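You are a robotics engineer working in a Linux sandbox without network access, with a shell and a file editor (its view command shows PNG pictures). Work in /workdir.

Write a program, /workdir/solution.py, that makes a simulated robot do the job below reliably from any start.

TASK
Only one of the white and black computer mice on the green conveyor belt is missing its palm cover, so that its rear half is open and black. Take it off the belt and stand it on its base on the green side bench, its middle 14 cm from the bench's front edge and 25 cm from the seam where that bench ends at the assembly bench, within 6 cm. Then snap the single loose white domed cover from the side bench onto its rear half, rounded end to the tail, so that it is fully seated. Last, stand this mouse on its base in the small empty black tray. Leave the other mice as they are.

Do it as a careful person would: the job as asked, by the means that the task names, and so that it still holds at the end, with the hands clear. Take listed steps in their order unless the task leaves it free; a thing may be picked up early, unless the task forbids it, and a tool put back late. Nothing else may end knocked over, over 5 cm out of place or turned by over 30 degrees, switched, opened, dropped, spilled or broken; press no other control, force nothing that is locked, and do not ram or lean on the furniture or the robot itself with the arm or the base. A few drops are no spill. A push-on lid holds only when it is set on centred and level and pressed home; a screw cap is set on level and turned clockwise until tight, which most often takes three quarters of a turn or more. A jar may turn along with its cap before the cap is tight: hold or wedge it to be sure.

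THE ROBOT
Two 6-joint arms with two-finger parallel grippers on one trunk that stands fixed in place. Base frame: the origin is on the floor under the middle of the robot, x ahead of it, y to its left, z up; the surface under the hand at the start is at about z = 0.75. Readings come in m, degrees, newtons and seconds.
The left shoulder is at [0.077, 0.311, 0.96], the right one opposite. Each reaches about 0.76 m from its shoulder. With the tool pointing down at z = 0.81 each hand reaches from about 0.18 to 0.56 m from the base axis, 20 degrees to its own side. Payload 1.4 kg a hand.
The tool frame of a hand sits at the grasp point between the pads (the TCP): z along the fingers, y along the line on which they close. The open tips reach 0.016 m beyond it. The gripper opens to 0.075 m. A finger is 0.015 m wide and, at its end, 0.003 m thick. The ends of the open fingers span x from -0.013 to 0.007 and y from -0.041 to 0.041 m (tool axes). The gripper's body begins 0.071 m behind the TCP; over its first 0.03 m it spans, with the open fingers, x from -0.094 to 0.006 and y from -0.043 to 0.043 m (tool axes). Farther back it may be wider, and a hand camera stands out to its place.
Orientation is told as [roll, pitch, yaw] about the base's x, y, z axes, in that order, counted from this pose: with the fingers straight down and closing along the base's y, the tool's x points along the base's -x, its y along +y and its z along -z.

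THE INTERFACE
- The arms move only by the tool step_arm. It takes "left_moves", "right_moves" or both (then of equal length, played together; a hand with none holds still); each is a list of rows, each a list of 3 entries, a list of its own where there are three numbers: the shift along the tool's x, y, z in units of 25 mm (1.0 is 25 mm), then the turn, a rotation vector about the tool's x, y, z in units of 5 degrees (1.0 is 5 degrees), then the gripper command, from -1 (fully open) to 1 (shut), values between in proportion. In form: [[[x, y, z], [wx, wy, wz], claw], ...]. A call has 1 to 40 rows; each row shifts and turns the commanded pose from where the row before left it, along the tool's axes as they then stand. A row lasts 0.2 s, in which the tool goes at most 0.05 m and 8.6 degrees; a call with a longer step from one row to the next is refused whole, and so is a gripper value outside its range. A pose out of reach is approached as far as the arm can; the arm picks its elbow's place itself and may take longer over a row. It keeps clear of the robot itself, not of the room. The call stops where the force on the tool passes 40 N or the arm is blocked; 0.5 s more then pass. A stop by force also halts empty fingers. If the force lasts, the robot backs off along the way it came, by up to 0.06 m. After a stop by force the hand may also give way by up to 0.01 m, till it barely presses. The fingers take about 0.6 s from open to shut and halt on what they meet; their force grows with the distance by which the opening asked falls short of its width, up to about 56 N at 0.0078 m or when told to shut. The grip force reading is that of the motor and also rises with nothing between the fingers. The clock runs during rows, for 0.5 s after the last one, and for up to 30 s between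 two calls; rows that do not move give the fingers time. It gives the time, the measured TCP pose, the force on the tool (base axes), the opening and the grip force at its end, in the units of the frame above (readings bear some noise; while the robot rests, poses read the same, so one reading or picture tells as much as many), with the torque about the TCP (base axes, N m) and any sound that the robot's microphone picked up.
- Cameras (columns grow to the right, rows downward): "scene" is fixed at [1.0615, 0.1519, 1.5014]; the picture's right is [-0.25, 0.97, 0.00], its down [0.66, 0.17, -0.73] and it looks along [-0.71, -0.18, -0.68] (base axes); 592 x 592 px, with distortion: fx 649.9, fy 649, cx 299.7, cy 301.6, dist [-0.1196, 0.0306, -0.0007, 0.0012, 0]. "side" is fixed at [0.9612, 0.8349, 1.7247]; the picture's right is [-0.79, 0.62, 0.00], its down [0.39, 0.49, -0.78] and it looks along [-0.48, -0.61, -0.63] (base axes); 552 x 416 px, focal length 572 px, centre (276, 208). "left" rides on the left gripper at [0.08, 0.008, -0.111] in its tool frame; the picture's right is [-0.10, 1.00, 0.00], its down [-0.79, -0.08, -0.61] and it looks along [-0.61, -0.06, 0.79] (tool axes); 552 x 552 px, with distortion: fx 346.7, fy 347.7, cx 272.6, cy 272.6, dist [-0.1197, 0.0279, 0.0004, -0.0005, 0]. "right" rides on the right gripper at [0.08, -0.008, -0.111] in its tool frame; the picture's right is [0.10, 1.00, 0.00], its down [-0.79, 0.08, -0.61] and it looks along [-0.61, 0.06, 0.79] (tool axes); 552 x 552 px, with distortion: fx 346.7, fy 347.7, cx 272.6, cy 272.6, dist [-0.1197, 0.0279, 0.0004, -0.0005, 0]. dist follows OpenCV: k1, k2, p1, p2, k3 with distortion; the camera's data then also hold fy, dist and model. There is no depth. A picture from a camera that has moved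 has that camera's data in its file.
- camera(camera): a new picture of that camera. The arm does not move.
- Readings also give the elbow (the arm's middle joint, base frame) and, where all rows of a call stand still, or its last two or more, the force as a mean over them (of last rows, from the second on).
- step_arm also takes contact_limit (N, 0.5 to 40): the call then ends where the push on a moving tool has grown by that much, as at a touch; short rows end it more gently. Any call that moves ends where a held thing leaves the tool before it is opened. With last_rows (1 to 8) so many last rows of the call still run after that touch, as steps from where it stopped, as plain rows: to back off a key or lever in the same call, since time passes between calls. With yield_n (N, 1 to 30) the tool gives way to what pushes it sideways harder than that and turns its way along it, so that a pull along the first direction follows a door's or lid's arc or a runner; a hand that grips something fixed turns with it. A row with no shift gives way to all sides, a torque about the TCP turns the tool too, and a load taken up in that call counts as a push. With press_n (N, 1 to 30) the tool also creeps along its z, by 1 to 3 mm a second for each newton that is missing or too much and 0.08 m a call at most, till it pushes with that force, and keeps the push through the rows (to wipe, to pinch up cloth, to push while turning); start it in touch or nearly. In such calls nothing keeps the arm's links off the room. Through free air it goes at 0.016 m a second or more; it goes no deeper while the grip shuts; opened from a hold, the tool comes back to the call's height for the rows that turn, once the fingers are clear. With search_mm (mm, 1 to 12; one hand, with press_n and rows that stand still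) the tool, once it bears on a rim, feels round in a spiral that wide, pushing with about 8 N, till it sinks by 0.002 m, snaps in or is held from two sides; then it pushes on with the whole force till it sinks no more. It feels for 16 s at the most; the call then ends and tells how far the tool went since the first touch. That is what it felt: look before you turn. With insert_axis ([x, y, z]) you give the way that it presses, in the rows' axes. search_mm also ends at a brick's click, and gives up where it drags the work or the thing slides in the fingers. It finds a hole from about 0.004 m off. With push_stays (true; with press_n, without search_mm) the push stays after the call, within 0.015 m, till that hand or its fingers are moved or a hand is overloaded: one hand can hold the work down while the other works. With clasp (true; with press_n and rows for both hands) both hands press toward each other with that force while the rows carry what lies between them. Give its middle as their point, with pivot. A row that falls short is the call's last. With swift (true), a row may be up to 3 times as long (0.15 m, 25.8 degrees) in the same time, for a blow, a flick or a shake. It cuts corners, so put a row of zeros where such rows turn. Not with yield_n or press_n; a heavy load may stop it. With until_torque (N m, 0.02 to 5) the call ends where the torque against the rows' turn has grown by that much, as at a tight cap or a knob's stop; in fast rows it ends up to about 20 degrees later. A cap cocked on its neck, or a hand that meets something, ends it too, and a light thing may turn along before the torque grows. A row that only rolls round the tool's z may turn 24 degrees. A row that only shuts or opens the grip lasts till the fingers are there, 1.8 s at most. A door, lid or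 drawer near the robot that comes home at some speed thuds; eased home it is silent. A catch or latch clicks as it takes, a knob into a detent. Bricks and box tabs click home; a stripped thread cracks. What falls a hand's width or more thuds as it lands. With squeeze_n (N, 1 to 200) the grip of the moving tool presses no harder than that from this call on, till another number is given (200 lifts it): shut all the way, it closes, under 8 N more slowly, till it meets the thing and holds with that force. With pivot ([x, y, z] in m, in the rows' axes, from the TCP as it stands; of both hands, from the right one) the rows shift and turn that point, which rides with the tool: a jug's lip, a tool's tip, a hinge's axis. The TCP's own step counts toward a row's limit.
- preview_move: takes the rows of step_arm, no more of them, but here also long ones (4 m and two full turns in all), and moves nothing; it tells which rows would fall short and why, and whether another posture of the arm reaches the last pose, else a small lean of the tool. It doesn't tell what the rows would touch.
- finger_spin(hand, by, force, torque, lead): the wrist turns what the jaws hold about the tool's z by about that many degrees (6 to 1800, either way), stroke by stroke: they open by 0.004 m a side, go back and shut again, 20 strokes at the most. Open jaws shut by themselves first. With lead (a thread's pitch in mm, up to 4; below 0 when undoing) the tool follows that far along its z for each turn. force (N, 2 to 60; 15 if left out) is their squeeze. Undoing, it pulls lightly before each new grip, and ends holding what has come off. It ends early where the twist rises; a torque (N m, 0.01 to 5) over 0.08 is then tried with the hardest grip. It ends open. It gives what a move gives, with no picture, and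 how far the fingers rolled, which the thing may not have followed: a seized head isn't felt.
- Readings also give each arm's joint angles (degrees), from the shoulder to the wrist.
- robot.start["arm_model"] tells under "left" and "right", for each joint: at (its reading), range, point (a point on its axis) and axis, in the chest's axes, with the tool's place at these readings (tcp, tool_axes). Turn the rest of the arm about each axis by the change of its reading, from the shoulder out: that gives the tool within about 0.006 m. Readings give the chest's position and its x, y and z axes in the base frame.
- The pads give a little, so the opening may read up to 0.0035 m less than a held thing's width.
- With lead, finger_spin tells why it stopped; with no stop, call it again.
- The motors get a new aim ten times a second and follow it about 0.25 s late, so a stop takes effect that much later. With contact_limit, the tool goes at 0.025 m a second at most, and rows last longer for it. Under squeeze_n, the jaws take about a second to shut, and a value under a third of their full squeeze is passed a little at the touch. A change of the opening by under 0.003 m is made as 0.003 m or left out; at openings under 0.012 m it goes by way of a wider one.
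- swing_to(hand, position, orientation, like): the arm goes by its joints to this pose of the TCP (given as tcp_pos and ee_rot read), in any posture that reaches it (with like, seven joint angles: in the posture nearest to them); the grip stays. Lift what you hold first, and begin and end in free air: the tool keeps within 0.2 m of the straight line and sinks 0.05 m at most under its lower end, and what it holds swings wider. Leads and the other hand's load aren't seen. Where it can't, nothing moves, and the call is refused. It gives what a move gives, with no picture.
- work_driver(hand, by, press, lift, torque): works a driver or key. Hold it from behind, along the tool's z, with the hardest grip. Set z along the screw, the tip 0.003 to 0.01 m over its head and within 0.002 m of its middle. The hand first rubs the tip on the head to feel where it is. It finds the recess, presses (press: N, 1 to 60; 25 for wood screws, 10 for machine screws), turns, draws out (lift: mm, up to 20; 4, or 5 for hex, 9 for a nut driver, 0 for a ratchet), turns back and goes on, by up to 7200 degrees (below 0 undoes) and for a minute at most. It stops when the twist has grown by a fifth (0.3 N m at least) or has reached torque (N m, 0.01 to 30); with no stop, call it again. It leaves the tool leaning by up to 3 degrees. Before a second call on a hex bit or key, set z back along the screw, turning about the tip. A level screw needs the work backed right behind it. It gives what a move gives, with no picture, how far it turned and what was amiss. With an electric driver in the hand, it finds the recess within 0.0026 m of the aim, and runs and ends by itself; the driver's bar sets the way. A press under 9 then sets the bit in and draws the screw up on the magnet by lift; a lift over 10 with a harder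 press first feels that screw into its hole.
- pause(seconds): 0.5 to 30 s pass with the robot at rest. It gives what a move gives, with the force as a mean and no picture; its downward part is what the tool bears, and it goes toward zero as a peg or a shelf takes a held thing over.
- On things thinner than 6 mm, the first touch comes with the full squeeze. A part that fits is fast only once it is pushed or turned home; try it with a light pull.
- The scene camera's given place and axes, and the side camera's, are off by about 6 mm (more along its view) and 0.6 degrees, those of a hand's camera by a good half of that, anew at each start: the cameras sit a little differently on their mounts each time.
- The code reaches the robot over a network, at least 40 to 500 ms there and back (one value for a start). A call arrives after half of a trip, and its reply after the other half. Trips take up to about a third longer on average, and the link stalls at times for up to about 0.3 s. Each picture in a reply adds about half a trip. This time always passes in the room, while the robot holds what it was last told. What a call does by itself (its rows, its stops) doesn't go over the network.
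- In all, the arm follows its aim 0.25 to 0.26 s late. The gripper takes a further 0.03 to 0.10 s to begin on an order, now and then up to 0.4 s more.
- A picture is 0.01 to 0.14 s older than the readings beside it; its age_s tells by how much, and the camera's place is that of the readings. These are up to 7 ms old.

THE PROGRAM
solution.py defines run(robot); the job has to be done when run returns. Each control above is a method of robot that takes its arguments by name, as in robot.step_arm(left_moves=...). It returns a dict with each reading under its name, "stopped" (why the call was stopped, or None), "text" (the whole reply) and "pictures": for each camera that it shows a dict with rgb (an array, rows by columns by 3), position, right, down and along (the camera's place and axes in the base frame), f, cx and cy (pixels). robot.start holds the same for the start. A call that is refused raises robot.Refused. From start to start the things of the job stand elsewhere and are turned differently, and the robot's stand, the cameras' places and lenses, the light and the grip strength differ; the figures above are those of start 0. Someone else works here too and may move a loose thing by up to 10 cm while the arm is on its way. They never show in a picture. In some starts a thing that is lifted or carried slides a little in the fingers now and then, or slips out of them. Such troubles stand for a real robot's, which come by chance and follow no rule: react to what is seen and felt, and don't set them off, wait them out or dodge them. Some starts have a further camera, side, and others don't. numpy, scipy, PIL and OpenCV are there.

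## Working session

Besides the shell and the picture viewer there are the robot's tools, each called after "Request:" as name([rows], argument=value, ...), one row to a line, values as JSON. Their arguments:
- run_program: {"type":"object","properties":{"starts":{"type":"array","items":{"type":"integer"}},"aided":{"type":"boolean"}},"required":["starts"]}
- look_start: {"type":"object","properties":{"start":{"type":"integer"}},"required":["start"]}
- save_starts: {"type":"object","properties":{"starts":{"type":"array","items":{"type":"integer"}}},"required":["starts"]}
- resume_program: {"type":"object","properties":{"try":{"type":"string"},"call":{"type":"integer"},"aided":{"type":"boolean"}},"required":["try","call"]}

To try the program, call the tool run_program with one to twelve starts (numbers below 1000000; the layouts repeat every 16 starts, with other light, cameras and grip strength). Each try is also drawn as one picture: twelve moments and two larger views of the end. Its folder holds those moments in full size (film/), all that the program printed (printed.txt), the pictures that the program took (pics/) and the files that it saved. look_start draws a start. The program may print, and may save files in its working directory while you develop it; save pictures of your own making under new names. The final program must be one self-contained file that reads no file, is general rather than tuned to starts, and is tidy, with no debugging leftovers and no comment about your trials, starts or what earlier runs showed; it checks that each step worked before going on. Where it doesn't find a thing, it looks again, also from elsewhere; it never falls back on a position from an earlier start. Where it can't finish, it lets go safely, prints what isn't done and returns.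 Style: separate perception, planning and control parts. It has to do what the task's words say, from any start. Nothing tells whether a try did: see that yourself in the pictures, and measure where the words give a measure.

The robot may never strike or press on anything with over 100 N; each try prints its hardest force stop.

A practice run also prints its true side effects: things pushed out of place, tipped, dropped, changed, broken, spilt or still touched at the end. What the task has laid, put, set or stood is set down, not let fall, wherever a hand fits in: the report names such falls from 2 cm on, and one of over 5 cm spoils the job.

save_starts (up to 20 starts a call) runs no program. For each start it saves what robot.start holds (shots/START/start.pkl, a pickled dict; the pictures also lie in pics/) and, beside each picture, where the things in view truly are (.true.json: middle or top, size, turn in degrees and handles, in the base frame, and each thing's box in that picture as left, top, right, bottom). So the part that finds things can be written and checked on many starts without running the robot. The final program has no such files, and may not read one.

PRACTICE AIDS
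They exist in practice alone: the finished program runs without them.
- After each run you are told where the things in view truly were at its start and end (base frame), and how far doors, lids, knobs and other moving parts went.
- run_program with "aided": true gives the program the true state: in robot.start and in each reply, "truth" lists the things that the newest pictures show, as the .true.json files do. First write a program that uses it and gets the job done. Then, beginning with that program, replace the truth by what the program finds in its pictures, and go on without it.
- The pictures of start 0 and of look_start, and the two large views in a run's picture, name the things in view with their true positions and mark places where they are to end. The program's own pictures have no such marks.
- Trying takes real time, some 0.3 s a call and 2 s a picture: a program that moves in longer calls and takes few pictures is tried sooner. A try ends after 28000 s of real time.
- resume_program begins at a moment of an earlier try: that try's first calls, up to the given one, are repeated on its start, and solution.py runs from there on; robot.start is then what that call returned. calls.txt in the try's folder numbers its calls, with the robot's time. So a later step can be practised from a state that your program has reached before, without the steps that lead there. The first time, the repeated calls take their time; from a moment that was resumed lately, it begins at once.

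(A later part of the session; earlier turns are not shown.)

```bash
cd /workdir/dev && cat src/33_bench* src/40_kin* src/41_plan*
```

```text
# ======================================================================================
# Perception: the side bench's front edge and its seam
# ======================================================================================

def plan_view(view, frame, xs, ys):
    """Brightness and greenness of the table on a grid in a frame that lies on it, and where that is in sight."""
    Q = apply(inv(view.T) @ frame, np.stack(np.broadcast_arrays(xs[:, None], ys[None, :], 0.0), -1))
    uv = view.pixels(Q)
    r, g, b = cv2.split(sample(view.rgb, uv))
    return g, greenness(r, g), view.shows(uv) & (Q[..., 2] > 0.05)


def find_front_edge(view):
    """A frame on the edge where the green top begins, x pointing across the bench; None if it is not in sight."""
    xs, ys = np.arange(0.05, 0.45, 2 * MM), np.arange(-0.35, 0.35, 5 * MM)
    best = (0.2 / (5 * MM), None)
    for yaw in np.arange(-15, 15.1, 0.5):
        frame = flat_pose(0, 0, TABLE_HEIGHT, yaw)
        _, green, seen = plan_view(view, frame, xs, ys)
        rise = ((green[6:] - green[:-6]) * (seen[6:] & seen[:-6])).sum(1)
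        rise = np.convolve(rise, [0.2] * 5, "same")
        if rise.max() > best[0]:
            best = (rise.max(), frame @ pose((xs[3 + rise.argmax()], 0, 0)))
    return best[1]


def find_seam(view, edge):
    """A point of the thin dark line that crosses the green top from its front edge, or None."""
    xs, ys = np.arange(-0.11, 0.11, 2 * MM), np.arange(-0.4, 0.2, 0.5 * MM)
    lines = []
    for yaw in np.arange(-7, 7.1, 0.35):
        frame = edge @ flat_pose(0.14, 0, 0, yaw)
        bright, green, seen = plan_view(view, frame, xs, ys)
        bright = np.log(cv2.blur(bright, (3, 5)) + 5)
        plain = cv2.erode((seen & (cv2.blur(green, (11, 3)) > 0.6)).astype(np.uint8), np.ones((1, 25)))[:, 8:-8]
        dip = np.minimum(bright[:, :-16], bright[:, 16:]) - bright[:, 8:-8]
        depth = (np.clip(dip, -0.1, 0.1) * plain).sum(0) / np.maximum(plain.sum(0), 0.6 * len(xs))
        lines += [(depth[k], apply(frame, (0, ys[8 + k], 0))) for k in np.argsort(depth)[-30:]]
    depth, point = max(lines, key=lambda line: line[0])
    rival = max([d for d, p in lines if np.linalg.norm(p - point) > 0.02], default=0.0)
    return point if depth > max(0.03, 3 * rival) else None


def find_bench(views):
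    """The side bench's frame: at the corner of its front edge and its seam, x across it and y along it; or None."""
    edges = [edge for edge in map(find_front_edge, views) if edge is not None]
    if not edges:
        return None
    edge = flat_pose(*np.median([e[:3, 3] for e in edges], 0), np.median([yaw_of(e) for e in edges]))
    seams = [apply(inv(edge), point)[1] for point in (find_seam(view, edge) for view in views) if point is not None]
    return edge @ pose((0, np.median(seams), 0)) if seams else None


# ======================================================================================
# Planning: the arms' kinematics. Joints: swing, shoulder, elbow, wrist pitch, roll, spin
# ======================================================================================

SIDES = ("left", "right")
ARM_FOOT = {"left": np.array([0.06, 0.3]), "right": np.array([0.06, -0.3])}
SHOULDER_OUT, SHOULDER_HEIGHT = 0.02, 0.96
UPPER_ARM, FOREARM, WRIST_LINK = 0.264, 0.2522, 0.074
ELBOW_STRAIGHT, LONGEST_STRETCH = 13.76, 0.5149
WRIST_TO_TCP = np.array([0.044, 0.0, 0.1663])
DOWN = np.diag([-1.0, 1.0, -1.0])
JOINT_LOW = np.array([-140, -88, 22, -88, -88, -118])
JOINT_HIGH = np.array([140, 118, 175, 88, 88, 118])


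def joints_for(side, T):
    """The joint angles for a tool pose or a stack of them; out of reach, those of the stretched arm."""
    wrist = T[..., :3, 3] - T[..., :3, :3] @ WRIST_TO_TCP
    dx, dy = wrist[..., 0] - ARM_FOOT[side][0], wrist[..., 1] - ARM_FOOT[side][1]
    swing = np.arctan2(dy, dx)
    c, s, R = np.cos(swing)[..., None], np.sin(swing)[..., None], T[..., :3, :3] @ DOWN
    ahead, across = c * R[..., 0, :] + s * R[..., 1, :], c * R[..., 1, :] - s * R[..., 0, :]
    pitch = np.arctan2(ahead[..., 2], R[..., 2, 2])
    roll, spin = -np.arcsin(np.clip(across[..., 2], -1, 1)), np.arctan2(across[..., 0], across[..., 1])
    out = np.hypot(dx, dy) + WRIST_LINK * np.sin(pitch) - SHOULDER_OUT
    up = wrist[..., 2] + WRIST_LINK * np.cos(pitch) - SHOULDER_HEIGHT
    bend = np.arccos(np.clip((out ** 2 + up ** 2 - UPPER_ARM ** 2 - FOREARM ** 2) / (2 * UPPER_ARM * FOREARM), -1, 1))
    upper = np.arctan2(out, up) - np.arctan2(FOREARM * np.sin(bend), UPPER_ARM + FOREARM * np.cos(bend))
    elbow = bend + np.radians(ELBOW_STRAIGHT)
    return np.degrees(np.stack([swing, upper, elbow, pitch + np.pi - upper - elbow, roll, spin], -1))


def tool_at(side, q):
    swing, upper, elbow, flex, roll, spin = q
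    pitch = upper + elbow + flex - 180
    angles = np.radians([upper, upper + elbow - ELBOW_STRAIGHT, pitch])
    links = np.array([UPPER_ARM, FOREARM, -WRIST_LINK])
    wrist = turn("z", swing) @ [SHOULDER_OUT + links @ np.sin(angles), 0, SHOULDER_HEIGHT + links @ np.cos(angles)]
    R = turn("z", swing) @ turn("YXZ", [pitch, roll, spin]) @ DOWN
    return pose(wrist + [*ARM_FOOT[side], 0] + R @ WRIST_TO_TCP, R)


def joint_room(side, T):
    """What is left to the nearest limit at a pose: degrees of a joint or millimetres of stretch; below 0 beyond it."""
    q = joints_for(side, T)
    stretch = (UPPER_ARM + FOREARM) * np.cos(np.radians(q[..., 2] - ELBOW_STRAIGHT) / 2)
    return np.minimum(np.minimum(q - JOINT_LOW, JOINT_HIGH - q).min(-1), (LONGEST_STRETCH - stretch) / MM)


def straight_path(side, A, B, shares):
    """Poses from A to B on a straight line, turning about the vertical the way that the wrist allows."""
    x, y, z, w = Rotation.from_matrix(B[:3, :3] @ A[:3, :3].T).as_quat()
    change = joints_for(side, B) - joints_for(side, A)
    by_joints = change[0] + change[5]
    twist = by_joints + wrap(2 * np.degrees(np.arctan2(z, w)) - by_joints)
    rest = rotvec(A[:3, :3].T @ turn("z", -twist) @ B[:3, :3])
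    return [pose(A[:3, 3] + s * (B[:3, 3] - A[:3, 3]), turn("z", s * twist) @ A[:3, :3] @ from_rotvec(s * rest))
            for s in shares]


# ======================================================================================
# Planning: where to look from, how to hold a thing, and which way to carry it
# ======================================================================================

HOVER = 50 * MM                                 # from this height the hand goes straight down to a thing
CARRY_HEIGHTS = np.array([22, 33, 43, 53]) * MM
RELAY_COST = 30.0                               # of setting a thing down on the way, to take it anew
THUMB_BUTTONS = [(y, z) for y in range(-26, 5, 3) for z in (19, 23, 27)]


def tool_rotation(heading, tilt):
    """Fingers down, leaning towards the heading; the camera is on the side away from it."""
    return turn("z", heading) @ turn("y", -tilt) @ DOWN


def heading_of(tool):
    return np.degrees(np.arctan2(-tool[0, 1], tool[1, 1]))


def viewpoint(side, mount, place, heading, distance):
    """A tool pose from which the hand's camera sees a place beside the fingers, looking roughly along the heading."""
    options = []
    for by in range(-180, 180, 15):
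        for tilt in (0, 10, 20, 30):
            R = tool_rotation(heading + by, tilt)
            ray = R @ mount[:3, :3] @ unit([0, -0.2, 1])
            T = pose(place - distance * ray - R @ mount[:3, 3], R)
            T[2, 3] = max(T[2, 3], TABLE_HEIGHT + 0.12)
            options.append((abs(by) + 1.5 * tilt + 50 * max(8 - joint_room(side, T), 0), T))
    return min(options, key=lambda option: option[0])[1]


def tips_at(y, z, heading, tilt=0):
    """The tool's pose in the mouse's frame with the fingertips at y and z (mm); heading 90 is towards the tail."""
    return pose((0, y * MM, z * MM), tool_rotation(heading, tilt)) @ pose((0, 0, -16 * MM))


def mouse_grasps():
    """(cost, tool pose) of the ways to pinch the mouse's flanks without touching its thumb buttons."""
    grasps = []
    for heading in (90, -90):
        for tilt in (0, 8, 16, 24, 30, 36, 42, 47):
            for places, cost in ((range(20, 37), 0.0), (range(-34, -47, -1), 14.0)):
                for y in places:
                    tool = tips_at(y, 4 + 6 * np.sin(np.radians(tilt)), heading, tilt)
                    finger = apply(tool, np.r_[np.reshape(FINGER_TIP, (-1, 3)), FINGER_ROOT] * MM)[:, 1:] / MM
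                    rim = cv2.convexHull(finger.astype(np.float32))
                    if max(cv2.pointPolygonTest(rim, point, True) for point in THUMB_BUTTONS) < -4:
                        grasps.append((cost + 0.006 * tilt ** 2 + (heading < 0), tool))
                        break
    return grasps


def cover_grasps():
    return [(0.4 * tilt + 20 * (heading < 0), inv(SEAT) @ tips_at(24, 18, heading, tilt))
            for heading in (90, -90) for tilt in (0, 10, 20, 30)]


def hand_balls():
    """Centres (tool frame) and radii of balls that fill the lower part of the open hand and its camera."""
    edge = [[4, 2, 13, 4], [-3, 2, 13, 4], [3, 3, 0, 4], [-14, 2, 0, 4], [3, 4, -12, 5], [-25, 2, -12, 5],
            [0, 8, -30, 8], [-40, 4, -30, 8], [0, 18, -60, 12], [-75, 12, -68, 14], [-88, -37, -76, 12]]
    one = np.array(edge, float) + [0, 37.5, 0, 0]
    balls = np.r_[one, one * [1, -1, 1, 1], [[80, 0, -111, 26]]] * MM
    return balls[:, :3], balls[:, 3]


GRASPS = {"open mouse": mouse_grasps(), "mouse": mouse_grasps(), "cover": cover_grasps()}
HAND_POINTS, HAND_RADII = hand_balls()


def placed(poses, points):
    """The points, as carried along by each of a stack of poses."""
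    return points @ np.swapaxes(poses[..., :3, :3], -1, -2) + poses[..., None, :3, 3]


def clearance(points, radii, obstacles):
    """The least distance between each set of balls and the obstacles."""
    least = np.ones(points.shape[:-2])
    for thing in obstacles:
        half_x, half_y, corner, height, wall = np.array(BLOCKS[thing.kind]) * MM
        local = apply(inv(thing.T), points)
        d = abs(local[..., :2]) - [half_x - corner, half_y - corner]
        beside = np.linalg.norm(np.maximum(d, 0), axis=-1) + np.minimum(d.max(-1), 0) - corner
        beside, above = np.maximum(beside, -beside - wall), local[..., 2] - height
        distance = np.where((beside > 0) & (above > 0), np.hypot(beside, above), np.maximum(beside, above))
        least = np.minimum(least, (distance - radii).min(-1))
    return least


def footprint(kind):
    half_x, half_y, corner = BLOCKS[kind][:3]
    return np.r_[rounded_rectangle(half_x, half_y, corner, 0), [[half_x, 0, 0], [-half_x, 0, 0]]] * MM


def hold_costs(side, kind, poses, obstacles):
    """For each pose of a thing and each grasp, what it costs to take it or set it down there; infinite if it can't."""
    costs, grasps = map(np.array, zip(*GRASPS[kind]))
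    tools = np.asarray(poses)[:, None] @ grasps
    above = tools.copy()
    above[..., 2, 3] += HOVER
    room = np.minimum(joint_room(side, tools), joint_room(side, above) + 3)
    free = clearance(placed(tools, HAND_POINTS), HAND_RADII, obstacles) / MM
    total = costs / 2 + 0.03 * np.maximum(25 - room, 0) ** 2 + 0.4 * np.maximum(15 - free, 0)
    return np.where((room > 5) & (free > 1), total, np.inf)


def link_costs(kind, starts, ends, obstacles):
    """The least cost of taking a thing from each start to each end, with either arm."""
    return np.min([(hold_costs(side, kind, starts, obstacles)[:, None] + hold_costs(side, kind, ends, obstacles)).min(2)
                   for side in SIDES], 0)


def free_spots(kind, bench, obstacles):
    """Poses on the side bench at which a thing can be set down."""
    spots = np.array([bench @ flat_pose(x, y, 0, yaw) for x in (0.10, 0.14, 0.18) for y in np.arange(0.06, 0.31, 0.04)
                      for yaw in range(0, 360, 15)])
    return spots[clearance(placed(spots, footprint(kind)), 0, obstacles) > 0.03]


def carried_over(start, end, height):
    """The pose of a thing that rested at the start, turned like the end and held at a height over it."""
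    return pose((*end[:2, 3], TABLE_HEIGHT + height), turn("z", yaw_of(end) - yaw_of(start)) @ start[:3, :3])


def carry_height(side, kind, start, end, grasp, obstacles):
    """The lowest height at which the straight way from start to end is free and within reach, or None."""
    points = np.r_[HAND_POINTS, apply(inv(grasp), footprint(kind))]
    radii = np.r_[HAND_RADII, np.zeros(len(points) - len(HAND_RADII))]
    for height in CARRY_HEIGHTS:
        path = np.array(straight_path(side, shifted(start, height * UP) @ grasp,
                                      carried_over(start, end, height) @ grasp, np.linspace(0, 1, 20)))
        if joint_room(side, path).min() < 1:
            return None
        if clearance(placed(path, points), radii, obstacles).min() > 9 * MM or height == CARRY_HEIGHTS[-1]:
            return height


class Carry:
    """One way of moving a thing: arm, tool pose on the thing, where to, how high, and whether that is a relay."""

    def __init__(self, side, grasp, end, height, relay):
        self.side, self.grasp, self.end, self.height, self.relay = side, grasp, end, height, relay


def plan_carry(thing, ends, end_costs, bench, obstacles, sides=SIDES):
    """The best next carry that takes a thing to one of the ends, or to a spot from which it can; None if none."""
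    spots = free_spots(thing.kind, bench, obstacles)
    onward = (link_costs(thing.kind, spots, ends, obstacles) + end_costs).min(1) if len(spots) else np.zeros(0)
    targets, costs = np.r_[ends, spots], np.r_[end_costs, RELAY_COST + onward]
    costs += 0.02 * abs(wrap(np.array([yaw_of(T) for T in targets]) - yaw_of(thing.T)))
    options = []
    for side in sides:
        total = hold_costs(side, thing.kind, [thing.T], obstacles) + hold_costs(side, thing.kind, targets, obstacles)
        total += costs[:, None]
        options += [(total[i, k], side, i, k) for i, k in np.argwhere(np.isfinite(total))]
    best_cost, best = np.inf, None
    for cost, side, i, k in sorted(options)[:150]:
        if cost >= best_cost:
            break
        grasp = GRASPS[thing.kind][k][1]
        height = carry_height(side, thing.kind, thing.T, targets[i], grasp, obstacles)
        if height is not None and cost + 0.15 * (height - CARRY_HEIGHTS[0]) / MM < best_cost:
            best_cost = cost + 0.15 * (height - CARRY_HEIGHTS[0]) / MM
            best = Carry(side, grasp, targets[i], height, i >= len(ends))
    return best


def tray_ends(tray):
    """The mouse's possible poses in the tray, and their costs."""
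    turns = np.arange(-45, 46, 7.5)
    ends = [tray @ flat_pose(0, 0, TRAY_FLOOR, yaw + half) for half in (0, 180) for yaw in turns]
    return np.array(ends), np.tile(0.002 * turns ** 2, 2)


def bench_ends(goal, cover, tray):
    """The mouse's possible poses at the goal; their costs tell how hard the later steps are from there."""
    ends = np.array([goal @ flat_pose(0, 0, 0, yaw) for yaw in np.arange(0, 360, 7.5)])
    seating = np.min([hold_costs(side, "cover", ends @ SEAT, []).min(1) for side in SIDES], 0)
    covering = np.minimum(link_costs("cover", [cover], ends @ SEAT, [])[0], RELAY_COST + seating)
    in_tray, tray_costs = tray_ends(tray)
    traying = np.minimum((link_costs("mouse", ends, in_tray, []) + tray_costs).min(1), RELAY_COST)
    return ends, 2 * covering + 0.5 * traying
```

```bash
cd /workdir/dev && cat src/60_arm* src/70_job*
```

```text
# ======================================================================================
# Control: one arm with its gripper and camera
# ======================================================================================

JOINT_FRICTION = np.array([0.16, 0.68, 0.3, 0.17, 0.3, 0.24])    # how far each joint trails its aim, in degrees
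JOINT_STIFFNESS = np.array([1.4, 1.4, 1.4, 0.7, 0.17, 0.17])     # N m for each degree
FULL_GAP = 0.075
FREE_HEIGHT = TABLE_HEIGHT + 0.085                               # an empty hand passes over the loose things here
PARKED = {"left": pose((0.28, 0.48, 0.95), tool_rotation(20, 0)),
          "right": pose((0.28, -0.46, 0.95), tool_rotation(-20, 0))}


class Trouble(Exception):
    """A step did not work."""


class Arm:
    """Poses are in the base frame as this arm reports it; its camera measures things in that same frame."""

    def __init__(self, robot, side):
        self.robot, self.side = robot, side
        self.claw = -1.0
        self.sag = self.empty_sag = np.zeros(6)     # what the joints' aims need on top of the angles wanted
        self.load = self.held = None                # the thing in the fingers, and its pose in the tool frame
        self.read(robot.start)
        self.aim = self.T
        self.given_mount = inv(self.T) @ View(robot.start["pictures"][side]).T
        self.mount, self.mount_fits = self.given_mount, []

    def read(self, reply):
        self.T = pose(reply[self.side + "_tcp_pos"], turn("xyz", reply[self.side + "_ee_rot"]) @ DOWN)
        self.gap = reply[self.side + "_finger_gap"]
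        self.text = reply["text"]

    def send(self, aims, **options):
        """Plays a list of commanded poses; tells whether it got to their end."""
        for first in range(0, len(aims), 40):
            rows, last = [], self.aim
            for aim in aims[first:first + 40]:
                step, last = inv(last) @ aim, aim
                rows.append([(step[:3, 3] / 0.025).tolist(), (rotvec(step) / 5).tolist(), self.claw])
            try:
                reply = self.robot.step_arm(**{self.side + "_moves": rows}, **options)
            except self.robot.Refused as refusal:
                raise Trouble("a move was refused (%s)" % refusal)
            self.read(reply)
            if reply["stopped"] or "out of reach" in self.text:
                self.aim = self.T
                return False
            self.aim = last
        return True

    def aims_for(self, target, speed):
        """Commanded poses that take the tool straight to the target, each joint led by its friction."""
        distance, angle = gap_between(self.T, target)
        sweep = abs(joints_for(self.side, target) - joints_for(self.side, self.T))
        count = int(np.ceil(max(distance / (0.2 * speed), max(angle, sweep[0] + sweep[5]) / 5.0))) + 1
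        steps = np.minimum(1.0, np.minimum(np.arange(count) + 1, np.arange(count, 0, -1)) / 2)
        q, lead, aims = joints_for(self.side, self.T), np.zeros(6), []
        for T in straight_path(self.side, self.T, target, np.cumsum(steps) / steps.sum()):
            before, q = q, np.clip(joints_for(self.side, T), JOINT_LOW, JOINT_HIGH)
            lead = np.clip(lead + (q - before) / 0.08, -1, 1)
            aims.append(tool_at(self.side, q + self.sag + lead * JOINT_FRICTION))
        return aims + aims[-1:], lead

    def move(self, target, speed=0.12, within=4 * MM):
        """Goes to a pose through free air, or as near as the joints allow, and corrects until it is there."""
        q = np.clip(joints_for(self.side, target), JOINT_LOW, JOINT_HIGH)
        target = tool_at(self.side, q)
        for _ in range(5):
            aims, lead = self.aims_for(target, speed)
            if not self.send(aims):
                raise Trouble("the %s arm was stopped" % self.side)
            self.sag = self.sag + 0.3 * np.clip((q - joints_for(self.side, self.T)) * abs(lead), -0.8, 0.8)
            distance, angle = gap_between(self.T, target)
            if distance < within and angle < 0.4 + 300 * within:
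                return

    def rise(self, height):
        if self.T[2, 3] < height - 0.01:
            self.move(shifted(self.T, (height - self.T[2, 3]) * UP), 0.08, 0.01)

    def travel(self, target):
        """Takes the empty hand to a pose, over the things on the table."""
        if np.linalg.norm(target[:2, 3] - self.T[:2, 3]) > 0.02 or gap_between(self.T, target)[1] > 12:
            self.rise(FREE_HEIGHT)
            self.move(shifted(target, max(FREE_HEIGHT - target[2, 3], 0) * UP), 0.18, 0.012)
        self.move(target, 0.1, 0.006)

    def park(self):
        if gap_between(self.T, PARKED[self.side])[0] > 0.03:
            self.rise(FREE_HEIGHT + 0.05)
            self.move(PARKED[self.side], 0.2, 0.02)

    def lower(self, depth):
        """Goes down in small steps until the tool no longer follows; tells whether it touched."""
        start = self.T
        for reached in np.arange(4 * MM, depth, 4 * MM):
            aims, _ = self.aims_for(shifted(start, -reached * UP), 0.02)
            if not self.send(aims[-2:]):
                raise Trouble("the %s arm was stopped" % self.side)
            if reached - (start[2, 3] - self.T[2, 3]) > 5 * MM:
                return True
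        return False

    def push(self, tool, point, force):
        """Lets a point (tool frame) bear with a force vector on what it meets when the tool is at this pose."""
        q = joints_for(self.side, tool)
        lever = [(apply(tool_at(self.side, q + 0.01 * e), point) - apply(tool, point)) / np.radians(0.01) for e in np.eye(6)]
        aim = tool_at(self.side, q + self.sag + np.array(lever) @ force / JOINT_STIFFNESS)
        self.send(straight_path(self.side, self.aim, aim, [*np.arange(1, 9) / 8, 1, 1]))

    def ease_off(self, by):
        """Takes a push back, and lifts the tool a little."""
        self.send(straight_path(self.side, self.aim, shifted(self.T, by * UP), np.arange(1, 9) / 8))

    def shut(self, squeeze):
        self.claw, self.empty_sag = 1.0, self.sag
        self.send([self.aim] * 6, squeeze_n=squeeze)

    def open(self):
        self.send([self.T])
        self.claw, self.sag, self.load = -1.0, self.empty_sag, None
        self.send([self.aim] * 6)

    def look(self):
        """A picture of the hand's camera, with the hand itself masked."""
        view = View(self.robot.camera(camera=self.side)["pictures"][self.side])
        tool = view.T @ inv(self.given_mount)
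        if self.claw < 0 and len(self.mount_fits) < 5:
            self.calibrate(view)
        view.T = tool @ self.mount
        tips, roots = fingers(np.reshape(FINGER_TIP, (-1, 3)), self.gap), fingers(FINGER_ROOT, self.gap)
        for body in [np.r_[tip, root[:3]] for tip, root in zip(tips, roots)] + list(roots) + [np.array(PALM)]:
            view.silhouette(apply(inv(self.mount), body * MM), 3, view.hidden)
        return view

    def calibrate(self, view):
        """Finds how the camera really sits from the open fingertips in its picture."""
        shape = {str(k): Part(tip, "dark", open_end=-1) for k, tip in enumerate(fingers(FINGER_TIP, self.gap))}
        guess = inv(self.given_mount)
        fit = fit_shape(view, shape, guess, (0.3, 0.3, 0.3, 4, 4, 4), (16, 12, 9, 6, 4, 3, 2, 2), 2.0)
        if fit.good(0.75):
            self.mount_fits.append(np.r_[rotvec(inv(guess) @ fit.T), (inv(guess) @ fit.T)[:3, 3] / MM])
            self.mount = inv(guess @ nudge(np.median(self.mount_fits, 0)))


# ======================================================================================
# The job
# ======================================================================================

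GOAL_ON_BENCH = pose((0.14, 0.25, 0))       # from the front edge, and from the seam
SQUEEZE = {"open mouse": 22, "mouse": 22, "cover": 12}
PRESSES = ((39, 28), (42, 34), (36, 34), (39, 38))      # where along the mouse (mm), and how hard (N)
WORK_AREA = flat_pose(0.45, 0.0, TABLE_HEIGHT, 0)
LOOKOUTS = (("right", 0.36, -0.12), ("left", 0.6, 0.2), ("left", 0.36, 0.1), ("right", 0.34, -0.35),
            ("right", 0.6, -0.02), ("left", 0.62, 0.38))


class Job:
    """What is known of the room, and the steps of the work."""

    def __init__(self, robot):
        self.robot = robot
        self.arms = {side: Arm(robot, side) for side in SIDES}
        self.bench = None
        self.mouse, self.cover, self.tray = Thing("open mouse"), Thing("cover"), Thing("tray")
        self.other_mice = []
        self.on_bench = self.laid = self.snapped = self.in_tray = False

    # ---------------------------------------------------------------- looking

    def use(self, side):
        for arm in self.arms.values():
            if arm.side != side:
                arm.park()
        return self.arms.get(side)

    def overviews(self):
        """Pictures of the work area: of the fixed cameras, and then of the hands from several places."""
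        self.use(None)
        for name in ("scene", "side"):
            if name in self.robot.start["pictures"]:
                yield View(self.robot.camera(camera=name)["pictures"][name])
        for side, x, y in LOOKOUTS:
            arm = self.use(side)
            arm.travel(viewpoint(side, arm.mount, np.array([x, y, TABLE_HEIGHT]), 0, 0.42))
            yield arm.look()

    def loose_things(self):
        return [self.mouse, self.tray] + [self.cover] * (not self.laid)

    def obstacles(self, thing):
        return [other for other in self.loose_things() + self.other_mice if other is not thing]

    def belongs(self, thing, T):
        """Whether a thing seen at T can be this one, and not one like it elsewhere."""
        across, along, _ = apply(inv(self.bench), T[:3, 3])
        if thing.kind == "cover" and (across > 0.33 or along < -0.12):
            return False
        return across > 0 and clearance(T[None, :3, 3], 0, self.other_mice) > 5 * MM

    def survey(self):
        """Finds the bench and the loose things, with as many pictures as it takes."""
        views = [View(picture) for picture in self.robot.start["pictures"].values()]
        missing = self.loose_things()
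        for view in self.overviews():
            views.append(view)
            if self.bench is None:
                self.bench = find_bench(views)
                if self.bench is None:
                    continue
            if not self.laid and not self.other_mice:
                self.other_mice = [Thing("mouse", T) for T in find_all(view, "mouse", WORK_AREA, 0.52)]
            for thing in list(missing):
                around = (WORK_AREA, 0.52) if thing.T is None else (level(thing.T), 0.3)
                found = [T for T in find_all(view, thing.kind, *around) if self.belongs(thing, T)]
                if found:
                    thing.T = found[0]
                    missing.remove(thing)
            if not missing:
                return
        raise Trouble("the %s is not in sight" % ("bench's seam" if self.bench is None else missing[0].kind))

    def inspect(self, arm, thing, heading):
        """Looks at a thing and its neighbours from a little way off."""
        arm.travel(viewpoint(arm.side, arm.mount, level(thing.T)[:3, 3], heading, 0.27))
        view = arm.look()
        found = [T for T in find_all(view, thing.kind, level(thing.T), 0.14) if self.belongs(thing, T)]
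        if not found:
            raise Trouble("the %s is not where it was" % thing.kind)
        thing.T = found[0]
        for other in self.obstacles(thing):
            if gap_between(other.T, thing.T)[0] < 0.2:
                other.T = (find_all(view, other.kind, level(other.T), 0.045, 15) + [other.T])[0]

    def sight(self, view, thing, radius=0.03):
        """Updates the pose of a thing that should be within a radius of where it was."""
        T = track(view, thing.kind, thing.T, any(arm.load is thing for arm in self.arms.values()))
        found = find_all(view, thing.kind, thing.T, radius, 15 if radius < 0.05 else 180) if T is None else [T]
        if not found:
            raise Trouble("the %s is not where it was" % thing.kind)
        thing.T = found[0]

    def check_hold(self, arm):
        """Sees how the load lies in the fingers now; returns the picture, with the load masked."""
        view, thing = arm.look(), arm.load
        thing.T = arm.T @ arm.held
        if arm.gap < 0.045:
            raise Trouble("the %s is not in the fingers" % thing.kind)
        self.sight(view, thing)
        arm.held = inv(arm.T) @ thing.T
        mask_out(view, thing.kind, thing.T)
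        return view

    # ---------------------------------------------------------------- handling

    def descend(self, arm, thing, tool, heights):
        """Brings the tool down to a pose on a thing, and looks at each height before it goes on."""
        def aim(height):
            return thing.T @ pose((0, 0, height)) @ tool

        arm.travel(aim(heights[0]))
        for height in heights:
            for _ in range(3):
                if joint_room(arm.side, aim(height)) < -2:
                    raise Trouble("the %s is out of reach" % thing.kind)
                arm.move(aim(height), 0.05, 1.2 * MM + 0.05 * height)
                self.sight(arm.look(), thing)
                if gap_between(arm.T, aim(height))[0] < 2.5 * MM + 0.07 * height:
                    break

    def pick(self, arm, thing, grasp, height):
        """Grips a thing and lifts it."""
        self.descend(arm, thing, grasp, (HOVER, 15 * MM, 0))
        arm.shut(SQUEEZE[thing.kind])
        arm.load, arm.held = thing, inv(arm.T) @ thing.T
        self.check_hold(arm)
        rest = thing.T
        arm.move(shifted(arm.T, height * UP), 0.05)
        self.check_hold(arm)
        return rest

    def fetch(self, thing, base, ends, costs):
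        """Takes a thing and carries it over the best of the ends, which are given in the frame of the base.

        Returns the arm and that end; or None, if it had to set the thing down on the way.
        """
        def plan(sides):
            return plan_carry(thing, base.T @ ends, costs, self.bench, self.obstacles(thing), sides)

        rough = plan(SIDES)
        heading = heading_of(thing.T @ rough.grasp) if rough else 0
        first = rough.side if rough else "left" if thing.T[1, 3] > 0 else "right"
        for side in sorted(SIDES, key=lambda side: side != first):
            arm = self.use(side)
            self.inspect(arm, thing, heading)
            carry = plan([side])
            if carry:
                break
        else:
            raise Trouble("no hand can take the %s" % thing.kind)
        rest = self.pick(arm, thing, carry.grasp, carry.height)
        arm.move(carried_over(rest, carry.end, carry.height) @ inv(arm.held), 0.1)
        if carry.relay:
            self.set_down(arm)
            return None
        return arm, inv(base.T) @ carry.end

    def let_go(self, arm):
        """Opens the fingers, lifts them clear, and sees where the thing stands."""
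        thing = arm.load
        thing.T = arm.T @ arm.held
        arm.open()
        arm.move(shifted(arm.T, HOVER * UP), 0.06)
        return arm.look()

    def set_down(self, arm):
        thing = arm.load
        self.check_hold(arm)
        if not arm.lower(0.08):
            raise Trouble("there is nothing under the %s" % thing.kind)
        self.sight(self.let_go(arm), thing)

    def put_aside(self, arm):
        """Sets the load down on the nearest free spot of the side bench."""
        thing = arm.load
        thing.T = arm.T @ arm.held
        spots = free_spots(thing.kind, self.bench, self.obstacles(thing))
        tools = np.array([carried_over(thing.T, spot, CARRY_HEIGHTS[-1]) for spot in spots]) @ inv(arm.held)
        tools = tools[joint_room(arm.side, tools) > 5]
        if len(tools):
            nearest = min(tools, key=lambda T: np.dot(gap_between(arm.T, T), (1, 0.002)))
            arm.rise(nearest[2, 3] + 0.005)
            arm.move(nearest, 0.08)
        arm.lower(0.08)
        self.let_go(arm)

    def recover(self):
        """Leaves both hands empty, open and clear of the things."""
        for arm in self.arms.values():
            if arm.load is not None and arm.gap > 0.045:
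                try:
                    self.put_aside(arm)
                except Trouble as trouble:
                    print("While setting down:", trouble)
            if arm.claw > 0:
                arm.open()
            arm.rise(FREE_HEIGHT)

    # ---------------------------------------------------------------- the steps

    def goal(self):
        return self.bench @ GOAL_ON_BENCH

    def mouse_at_goal(self):
        return np.linalg.norm((self.mouse.T - self.goal())[:2, 3]) < 0.025 and lean_of(self.mouse.T) < 15

    def stand_on_bench(self):
        ends, costs = bench_ends(self.goal(), self.cover.T, self.tray.T)
        fetched = self.fetch(self.mouse, Thing("floor", np.eye(4)), ends, costs)
        if fetched:
            self.set_down(fetched[0])
            self.on_bench = self.mouse_at_goal()

    def cover_error(self, view):
        """Sees cover and mouse in one picture; returns the cover's pose relative to its seat."""
        self.sight(view, self.cover)
        mask_out(view, "cover", self.cover.T)
        self.sight(view, self.mouse)
        return inv(self.mouse.T @ SEAT) @ self.cover.T

    def lay_cover(self):
        fetched = self.fetch(self.cover, self.mouse, np.array([SEAT]), np.zeros(1))
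        if not fetched:
            return
        arm = fetched[0]

        def over_seat(height):
            return self.mouse.T @ pose((0, 1.5 * MM, height)) @ SEAT @ inv(arm.held)

        self.sight(self.check_hold(arm), self.mouse, 0.14)
        for height in np.array([40, 24, 12, 6, 3]) * MM:
            for _ in range(3):
                arm.move(over_seat(height), 0.04, 1 * MM + 0.04 * height)
                self.sight(self.check_hold(arm), self.mouse)
                if np.linalg.norm((inv(self.mouse.T) @ (over_seat(height) - arm.T))[:2, 3]) < 1.3 * MM + 0.1 * height:
                    break
        arm.push(over_seat(0), arm.held[:3, 3], -2.5 * self.mouse.T[:3, 2])
        error = self.cover_error(self.let_go(arm))
        print("laid", six(error))
        self.laid, self.mouse.kind = True, "mouse"
        self.presser = arm

    def press_cover(self):
        arm = self.presser
        arm.shut(30)
        for y, force in PRESSES:
            tool = tips_at(y, np.interp(y, [33, 47], [39.6, 33.8]), 90)
            self.descend(arm, self.mouse, tool, (15 * MM, 4 * MM))
            arm.push(self.mouse.T @ tool, (0, 0, 16 * MM), -force * self.mouse.T[:3, 2])
            self.snapped = "snap" in arm.text
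            arm.ease_off(12 * MM)
            if self.snapped:
                break
        arm.move(shifted(arm.T, 10 * MM * UP), 0.05)
        arm.open()
        view = arm.look()
        self.sight(view, self.mouse)
        self.cover.T, self.mouse.kind = self.mouse.T @ SEAT, "open mouse"
        error = self.cover_error(view)
        self.mouse.kind = "mouse"
        print("pressed", six(error))

    def stand_in_tray(self):
        fetched = self.fetch(self.mouse, self.tray, *tray_ends(np.eye(4)))
        if not fetched:
            return
        arm, end = fetched
        height = CARRY_HEIGHTS[1]
        back = -0.05 * turn("z", heading_of(arm.T))[:, 0]
        arm.move(shifted(arm.T, back), 0.08)
        self.sight(self.check_hold(arm), self.tray, 0.14)
        for _ in range(3):
            arm.move(self.tray.T @ pose((0, 0, height - TRAY_FLOOR)) @ end @ inv(arm.held), 0.06, 2 * MM)
            self.sight(self.check_hold(arm), self.tray)
            if np.linalg.norm((inv(self.tray.T) @ self.mouse.T)[:2, 3]) < 4 * MM:
                break
        self.set_down(arm)
        arm.travel(viewpoint(arm.side, arm.mount, self.tray.T[:3, 3], heading_of(arm.T), 0.27))
        view = arm.look()
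        self.sight(view, self.mouse)
        self.sight(view, self.tray)
        print("in tray", six(inv(self.tray.T) @ self.mouse.T))
        self.in_tray = True

    def steps_left(self):
        steps = ((self.on_bench, self.stand_on_bench, "standing the mouse on the side bench"),
                 (self.laid, self.lay_cover, "laying the cover on the mouse"),
                 (self.snapped, self.press_cover, "snapping the cover home"),
                 (self.in_tray, self.stand_in_tray, "standing the mouse in the tray"))
        return [(step, words) for done, step, words in steps if not done]


def run(robot):
    job, surveyed = Job(robot), False
    for _ in range(8):
        if not job.steps_left():
            break
        try:
            if not surveyed:
                job.survey()
                surveyed = True
            job.steps_left()[0][0]()
        except Trouble as trouble:
            print("Trying again:", trouble)
            surveyed = False
            job.recover()
    job.use(None)
    left = [words for _, words in job.steps_left()]
    print("Not done: " + "; ".join(left) if left else "Done.")
```

```bash
cd /workdir/dev && cat tail.py build.sh sm.sh show.py lib.py ed.py t8.py; ls /workdir /workdir/dev
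```

```text
# ---------------- development only ----------------
import pickle, os, time, traceback
np.set_printoptions(precision=1, suppress=True, linewidth=200)
LOG = []
SPY = None
class Spy:
    def __init__(self, robot):
        self._r = robot; self.start = robot.start; self.Refused = robot.Refused; self.n = 0; self.truth = {}; self.t = 0
    def __getattr__(self, name):
        f = getattr(self._r, name)
        def g(**kw):
            r = f(**kw); self.n += 1; self.t = r.get('t', self.t)
            for t in r.get('truth') or []: self.truth[t['name']] = t
            e = {k: v for k, v in r.items() if k not in ('pictures', 'truth')}
            extra = [l[:220] for l in r.get('text', '').split('\n') if l and not l.startswith(('left_', 'right_', 'chest', 't:', 'left joints', 'right joints', 'stops so far'))]
            if extra and name != 'camera': print('   !', self.n, name, extra)
            LOG.append(dict(kind='call', n=self.n, name=name, kw=kw, reply=e, truth=r.get('truth')))
            return r
        return g
def _logview(v, side):
    v.n = SPY.n
    LOG.append(dict(kind='view', n=v.n, side=side, rgb=cv2.imencode('.png', v.rgb.astype(np.uint8))[1], T=v.T, focal=v.focal, centre=v.centre, dist=v.dist, hidden=np.packbits(v.hidden)))
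_look = Arm.look
def look(self):
    v = _look(self); _logview(v, self.side); LOG[-1].update(gap=self.gap, mount=self.mount, tool=self.T)
    return v
Arm.look = look
_fit = fit_shape
def fit_shape(view, shape, T0, *a, **k):
    f = _fit(view, shape, T0, *a, **k)
    name = [n for n, s in globals().items() if s is shape and n.isupper()]
    if name:
        if not hasattr(view, 'n'): _logview(view, 'fixed')
        LOG.append(dict(kind='fit', n=view.n, shape=name[0], T0=T0, T=f.T, support=f.support, count=f.count))
    return f
def six(T): return np.r_[T[:3, 3] / MM, rotvec(T)].round(1)
def where(T): return '(%d %d %d h%d l%d)' % (*(T[:3, 3] / MM), wrap(yaw_of(T) + 90), lean_of(T))
_track = track
def track(view, kind, guess, *a, **k):
    i0 = len(LOG); T = _track(view, kind, guess, *a, **k); fs = [e for e in LOG[i0:] if e['kind'] == 'fit']
    LOG.append(dict(kind='track', n=view.n, what=kind, guess=guess, T=T, hidden=np.packbits(view.hidden)))
    print('      .', view.n, kind, ['%.2f/%d' % (e['support'], e['count']) for e in fs], None if T is None else six(inv(guess) @ T))
    return T
_find_all = find_all
def find_all(view, kind, guess, radius, *a, **k):
    t0 = time.process_time(); F = _find_all(view, kind, guess, radius, *a, **k)
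    LOG.append(dict(kind='find', n=SPY.n, what=kind, guess=guess, radius=radius, found=F, hidden=np.packbits(view.hidden)))
    print('    ?', SPY.n, kind, radius, [where(T) for T in F], '%.1fs' % (time.process_time() - t0))
    return F
_plan = plan_carry
def plan_carry(thing, *a, **k):
    p = _plan(thing, *a, **k)
    if p:
        G = SEAT @ p.grasp if thing.kind == 'cover' else p.grasp
        print('  plan', SPY.n, thing.kind, where(thing.T), p.side, 'y%d h%d t%d' % (apply(G, [0, 0, .016])[1] / MM, heading_of(G), np.degrees(np.arccos(min(1, -G[2, 2]))).round()), '->', where(p.end), 'z%d' % (p.height / MM), 'RELAY' * int(p.relay), 'room %d' % joint_room(p.side, thing.T @ p.grasp))
    else: print('  plan', SPY.n, thing.kind, where(thing.T), None)
    return p
def _wrap(name):
    f = getattr(Job, name)
    def g(self, *a, **k):
        print('#', SPY.n, 't=%d' % SPY.t, name)
        try: return f(self, *a, **k)
        except Trouble as e:
            if name != 'recover': print('   TROUBLE', SPY.n, e, [x.name for x in traceback.extract_tb(e.__traceback__)[1:]])
            raise
    setattr(Job, name, g)
for _n in ('survey', 'stand_on_bench', 'lay_cover', 'press_cover', 'stand_in_tray', 'recover'): _wrap(_n)
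_run = run
def run(robot):
    global SPY
    import contextlib
    SPY = Spy(robot)
    with open('out.txt', 'w', buffering=1) as f, contextlib.redirect_stdout(f):
        try: _run(SPY)
        except Exception: traceback.print_exc(file=f)
        print('end', SPY.n, 't=%d' % SPY.t)
    pickle.dump(LOG, open('log.pkl', 'wb'))
    print(''.join(l for l in open('out.txt') if l.startswith(('Trying', 'Done', 'Not done', 'Traceback', 'end')))[:400])
#!/bin/bash
# usage: build.sh [extra files...]
cd /workdir/dev; cat src/[0-8]*.py "$@" > ../solution.py; python -m py_compile ../solution.py && wc -l ../solution.py
#!/bin/bash
# summary of the runs with this prefix
for d in /workdir/runs/$1*; do echo "== $(basename $d)"; grep -E "${2:-TROUBLE|Traceback|Error|^laid|^pressed|^in tray|   !|Done|Not done|^end|plan .*(RELAY|None)}" $d/out.txt | cut -c1-${3:-170}; done
from lib import *
# usage: show.py run:n,n run:n ... [opts]
args=[a for a in sys.argv[1:] if ':' in a and '=' not in a]; opt=eval('dict(%s)'%''.join(a for a in sys.argv[1:] if '=' in a)); cols=opt.pop('cols',3); size=opt.pop('size',480); ims=[]; lab=[]
for a in args:
    run,ns=a.split(':'); L,V=load(run)
    for n in ns.split(','):
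        n=max(k for k in V if k<=int(n)); ims.append(overlay(L,V,n,**opt)); lab.append('%s:%d'%(run.split('start')[-1],n))
mont(ims,'m1.png',cols,size,lab)
import glob,pickle,json,sys,time
for f in sorted(glob.glob('/workdir/dev/src/[0-8]*.py')): exec(compile(open(f).read(),f,'exec'))
from mont import mont
np.set_printoptions(precision=2,suppress=True,linewidth=200)
def draw(view,shape,T,z=3,crop=110,im=None):
    c=view.pixels(apply(T,np.concatenate([p.points[[0,-1]] for p in shape.values()])).mean(0)*0+apply(T,[0,0,.015]))
    o=np.clip(c.astype(int)-crop,0,view.size-2*crop)
    if im is None:
        im=(255*(view.rgb[o[1]:o[1]+2*crop,o[0]:o[0]+2*crop,::-1]/255)**.7).astype(np.uint8); im=cv2.resize(im,None,fx=z,fy=z,interpolation=cv2.INTER_CUBIC)
    for r in find_edges(view,shape,T,3):
        for p,s in zip((view.pixels(apply(T,r['points']))-o+.5)*z-.5,r['strength']): cv2.circle(im,(int(round(p[0])),int(round(p[1]))),1,(0,0,255) if s>0 else (255,0,255),-1)
    return im
def truth(s):
    out={}
    for f in glob.glob(f'/workdir/shots/{s}/pics/*.true.json'):
        for t in json.load(open(f))['things']: out.setdefault(t['name'],t)
    return out
def tool(r,h='left'): return pose(r[h+'_tcp_pos'],turn('xyz',r[h+'_ee_rot'])@DOWN)
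def six(T): return np.r_[T[:3, 3] / MM, rotvec(T)].round(1)
def jac(side,q):
    T=tool_at(side,q); J=[]
    for e in np.eye(6):
        U=tool_at(side,q+.01*e); J.append(np.r_[(U[:3,3]-T[:3,3]),np.radians(rotvec(U@inv(T)))]/np.radians(.01))
    return np.array(J).T
def toview(e):
    v=View(dict(rgb=cv2.imdecode(e['rgb'],1),right=e['T'][:3,0],down=e['T'][:3,1],along=e['T'][:3,2],position=e['T'][:3,3],f=e['focal'][0],fy=e['focal'][1],cx=e['centre'][0],cy=e['centre'][1],dist=e['dist']))
    v.hidden=np.unpackbits(e['hidden'])[:v.hidden.size].reshape(v.hidden.shape); v.tool=e.get('tool'); v.n=e['n']; v.gap=e.get('gap'); v.mount=e.get('mount'); return v
def load(run):
    L=pickle.load(open((glob.glob(f'/workdir/runs/{run}/log.pkl') or glob.glob(f'/workdir/runs/{run}*/log.pkl'))[0],'rb')); return L,{e['n']:e for e in L if e['kind']=='view'}
def overlay(L,V,n,crop=None,z=1,marks=True):
    v=toview(V[n]); im=(255*(v.rgb[...,::-1]/255)**.75).astype(np.uint8).copy()
    x0,y0,x1,y1=crop or (0,0,*v.size); im=cv2.resize(im[y0:y1,x0:x1],None,fx=z,fy=z,interpolation=cv2.INTER_CUBIC)
    if marks:
        cs,_=cv2.findContours(cv2.resize(v.hidden[y0:y1,x0:x1],None,fx=z,fy=z),cv2.RETR_LIST,cv2.CHAIN_APPROX_SIMPLE); cv2.drawContours(im,cs,-1,(255,0,0),1)
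        F=[e for e in L if e['kind']=='fit' and e['n']==n]; y=36
        for sh in sorted({e['shape'] for e in F}):
            f=max([e for e in F if e['shape']==sh],key=lambda e:e['support']*min(e['count'],60))
            h=[e for e in L if e['kind'] in ('track','find') and e['n']==n and SHAPES[e['what']] is globals()[sh]]
            if h: v.hidden=np.unpackbits(h[0]['hidden'])[:v.hidden.size].reshape(v.hidden.shape)
            for r in find_edges(v,globals()[sh],f['T'],2,4):
                u=v.pixels(apply(f['T'],r['points'])); ok=(r['strength']>.1)&(np.linalg.norm(u-r['found'],axis=1)<1)
                for p,k in zip((u-[x0,y0]+.5)*z-.5,ok): cv2.circle(im,(int(round(p[0])),int(round(p[1]))),1,(0,255,0) if k else (0,0,255),-1)
            cv2.putText(im,'%s %.2f %d'%(sh,f['support'],f['count']),(5,y),0,.5,(0,255,255),1); y+=16
    return im
def sub(p, *pairs):
    p='/workdir/dev/'+(p if p.startswith('tail') else 'src/'+p); s=open(p).read()
    for a,b in pairs:
        assert s.count(a)>=1,(p,a); s=s.replace(a,b)
    open(p,'w').write(s)
from lib import *
def world(s):
    T=truth(s); bx,by=T['side bench']['top'][:2]; bench=flat_pose(bx-.14,by-.24,.75,0)
    m=T['loose-covered mouse']; mouse=Thing('open mouse',flat_pose(*m['centre'][:2],.753,m['yaw'])); cover=Thing('cover',flat_pose(bx,by-.15,.75,-90))
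    tray=Thing('tray',flat_pose(*T['black tray']['top'][:2],.75,T['black tray']['yaw']))
    others=[Thing('mouse',flat_pose(bx+.26,by+.22,.753,-104)),Thing('mouse',flat_pose(bx+.248,by-.093,.753,-105))]
    return bench,mouse,cover,tray,others
def gd(kind,g):
    tip=apply(g if kind!='cover' else SEAT@g,[0,0,.016])/MM; G=g if kind!='cover' else SEAT@g
    return 'y%d h%d t%d'%(tip[1],heading_of(G),np.degrees(np.arccos(-G[2,2])).round())
def pd(t,p): return 'NONE' if p is None else '%s %s h%d->%d z%d%s'%(p.side[0],gd(t.kind,p.grasp),wrap(yaw_of(t.T)+90),wrap(yaw_of(p.end)+90),p.height/MM,' RELAY' if p.relay else '')
if __name__=='__main__':
  print([(round(c,1),gd('mouse',g)) for c,g in GRASPS['mouse']])
  for s in range(16):
    bench,mouse,cover,tray,others=world(s); goal=bench@pose((.14,.25,0)); t0=time.time(); o=[]
    def go(t,ends,costs,obs):
        for _ in range(3):
            p=plan_carry(t,ends,costs,bench,obs); o.append(pd(t,p))
            if p is None: return False
            t.T=p.end
            if not p.relay: return True
    if go(mouse,*bench_ends(goal,cover.T,tray.T),others+[cover,tray]):
        go(cover,np.array([mouse.T@SEAT]),np.zeros(1),others+[mouse,tray]); mouse.kind='mouse'
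        go(mouse,*tray_ends(tray.T),others+[tray])
    print(s,' | '.join(o),round(time.time()-t0,1))
/workdir:
__pycache__
dev
pics
runs
shots
solution.py
start0

/workdir/dev:
base0.py
build.sh
cam0.py
ed.py
exp1.py
exp2.py
f3.pkl
fit2.py
fitfinger.py
fitmodel.py
hull.py
kin.py
kin0.py
lib.py
m1.png
m2.png
model1.pkl
model2.pkl
model3.pkl
mont.py
p3.pkl
q3.pkl
sfm.py
sfm2.py
sfm3.py
show.py
sm.sh
src
src_v1
sv0.pkl
sv1.pkl
t.py
t2.py
t3.py
t4.py
t5.py
t6.py
t7.py
t8.py
tail.py
zoom.py
```

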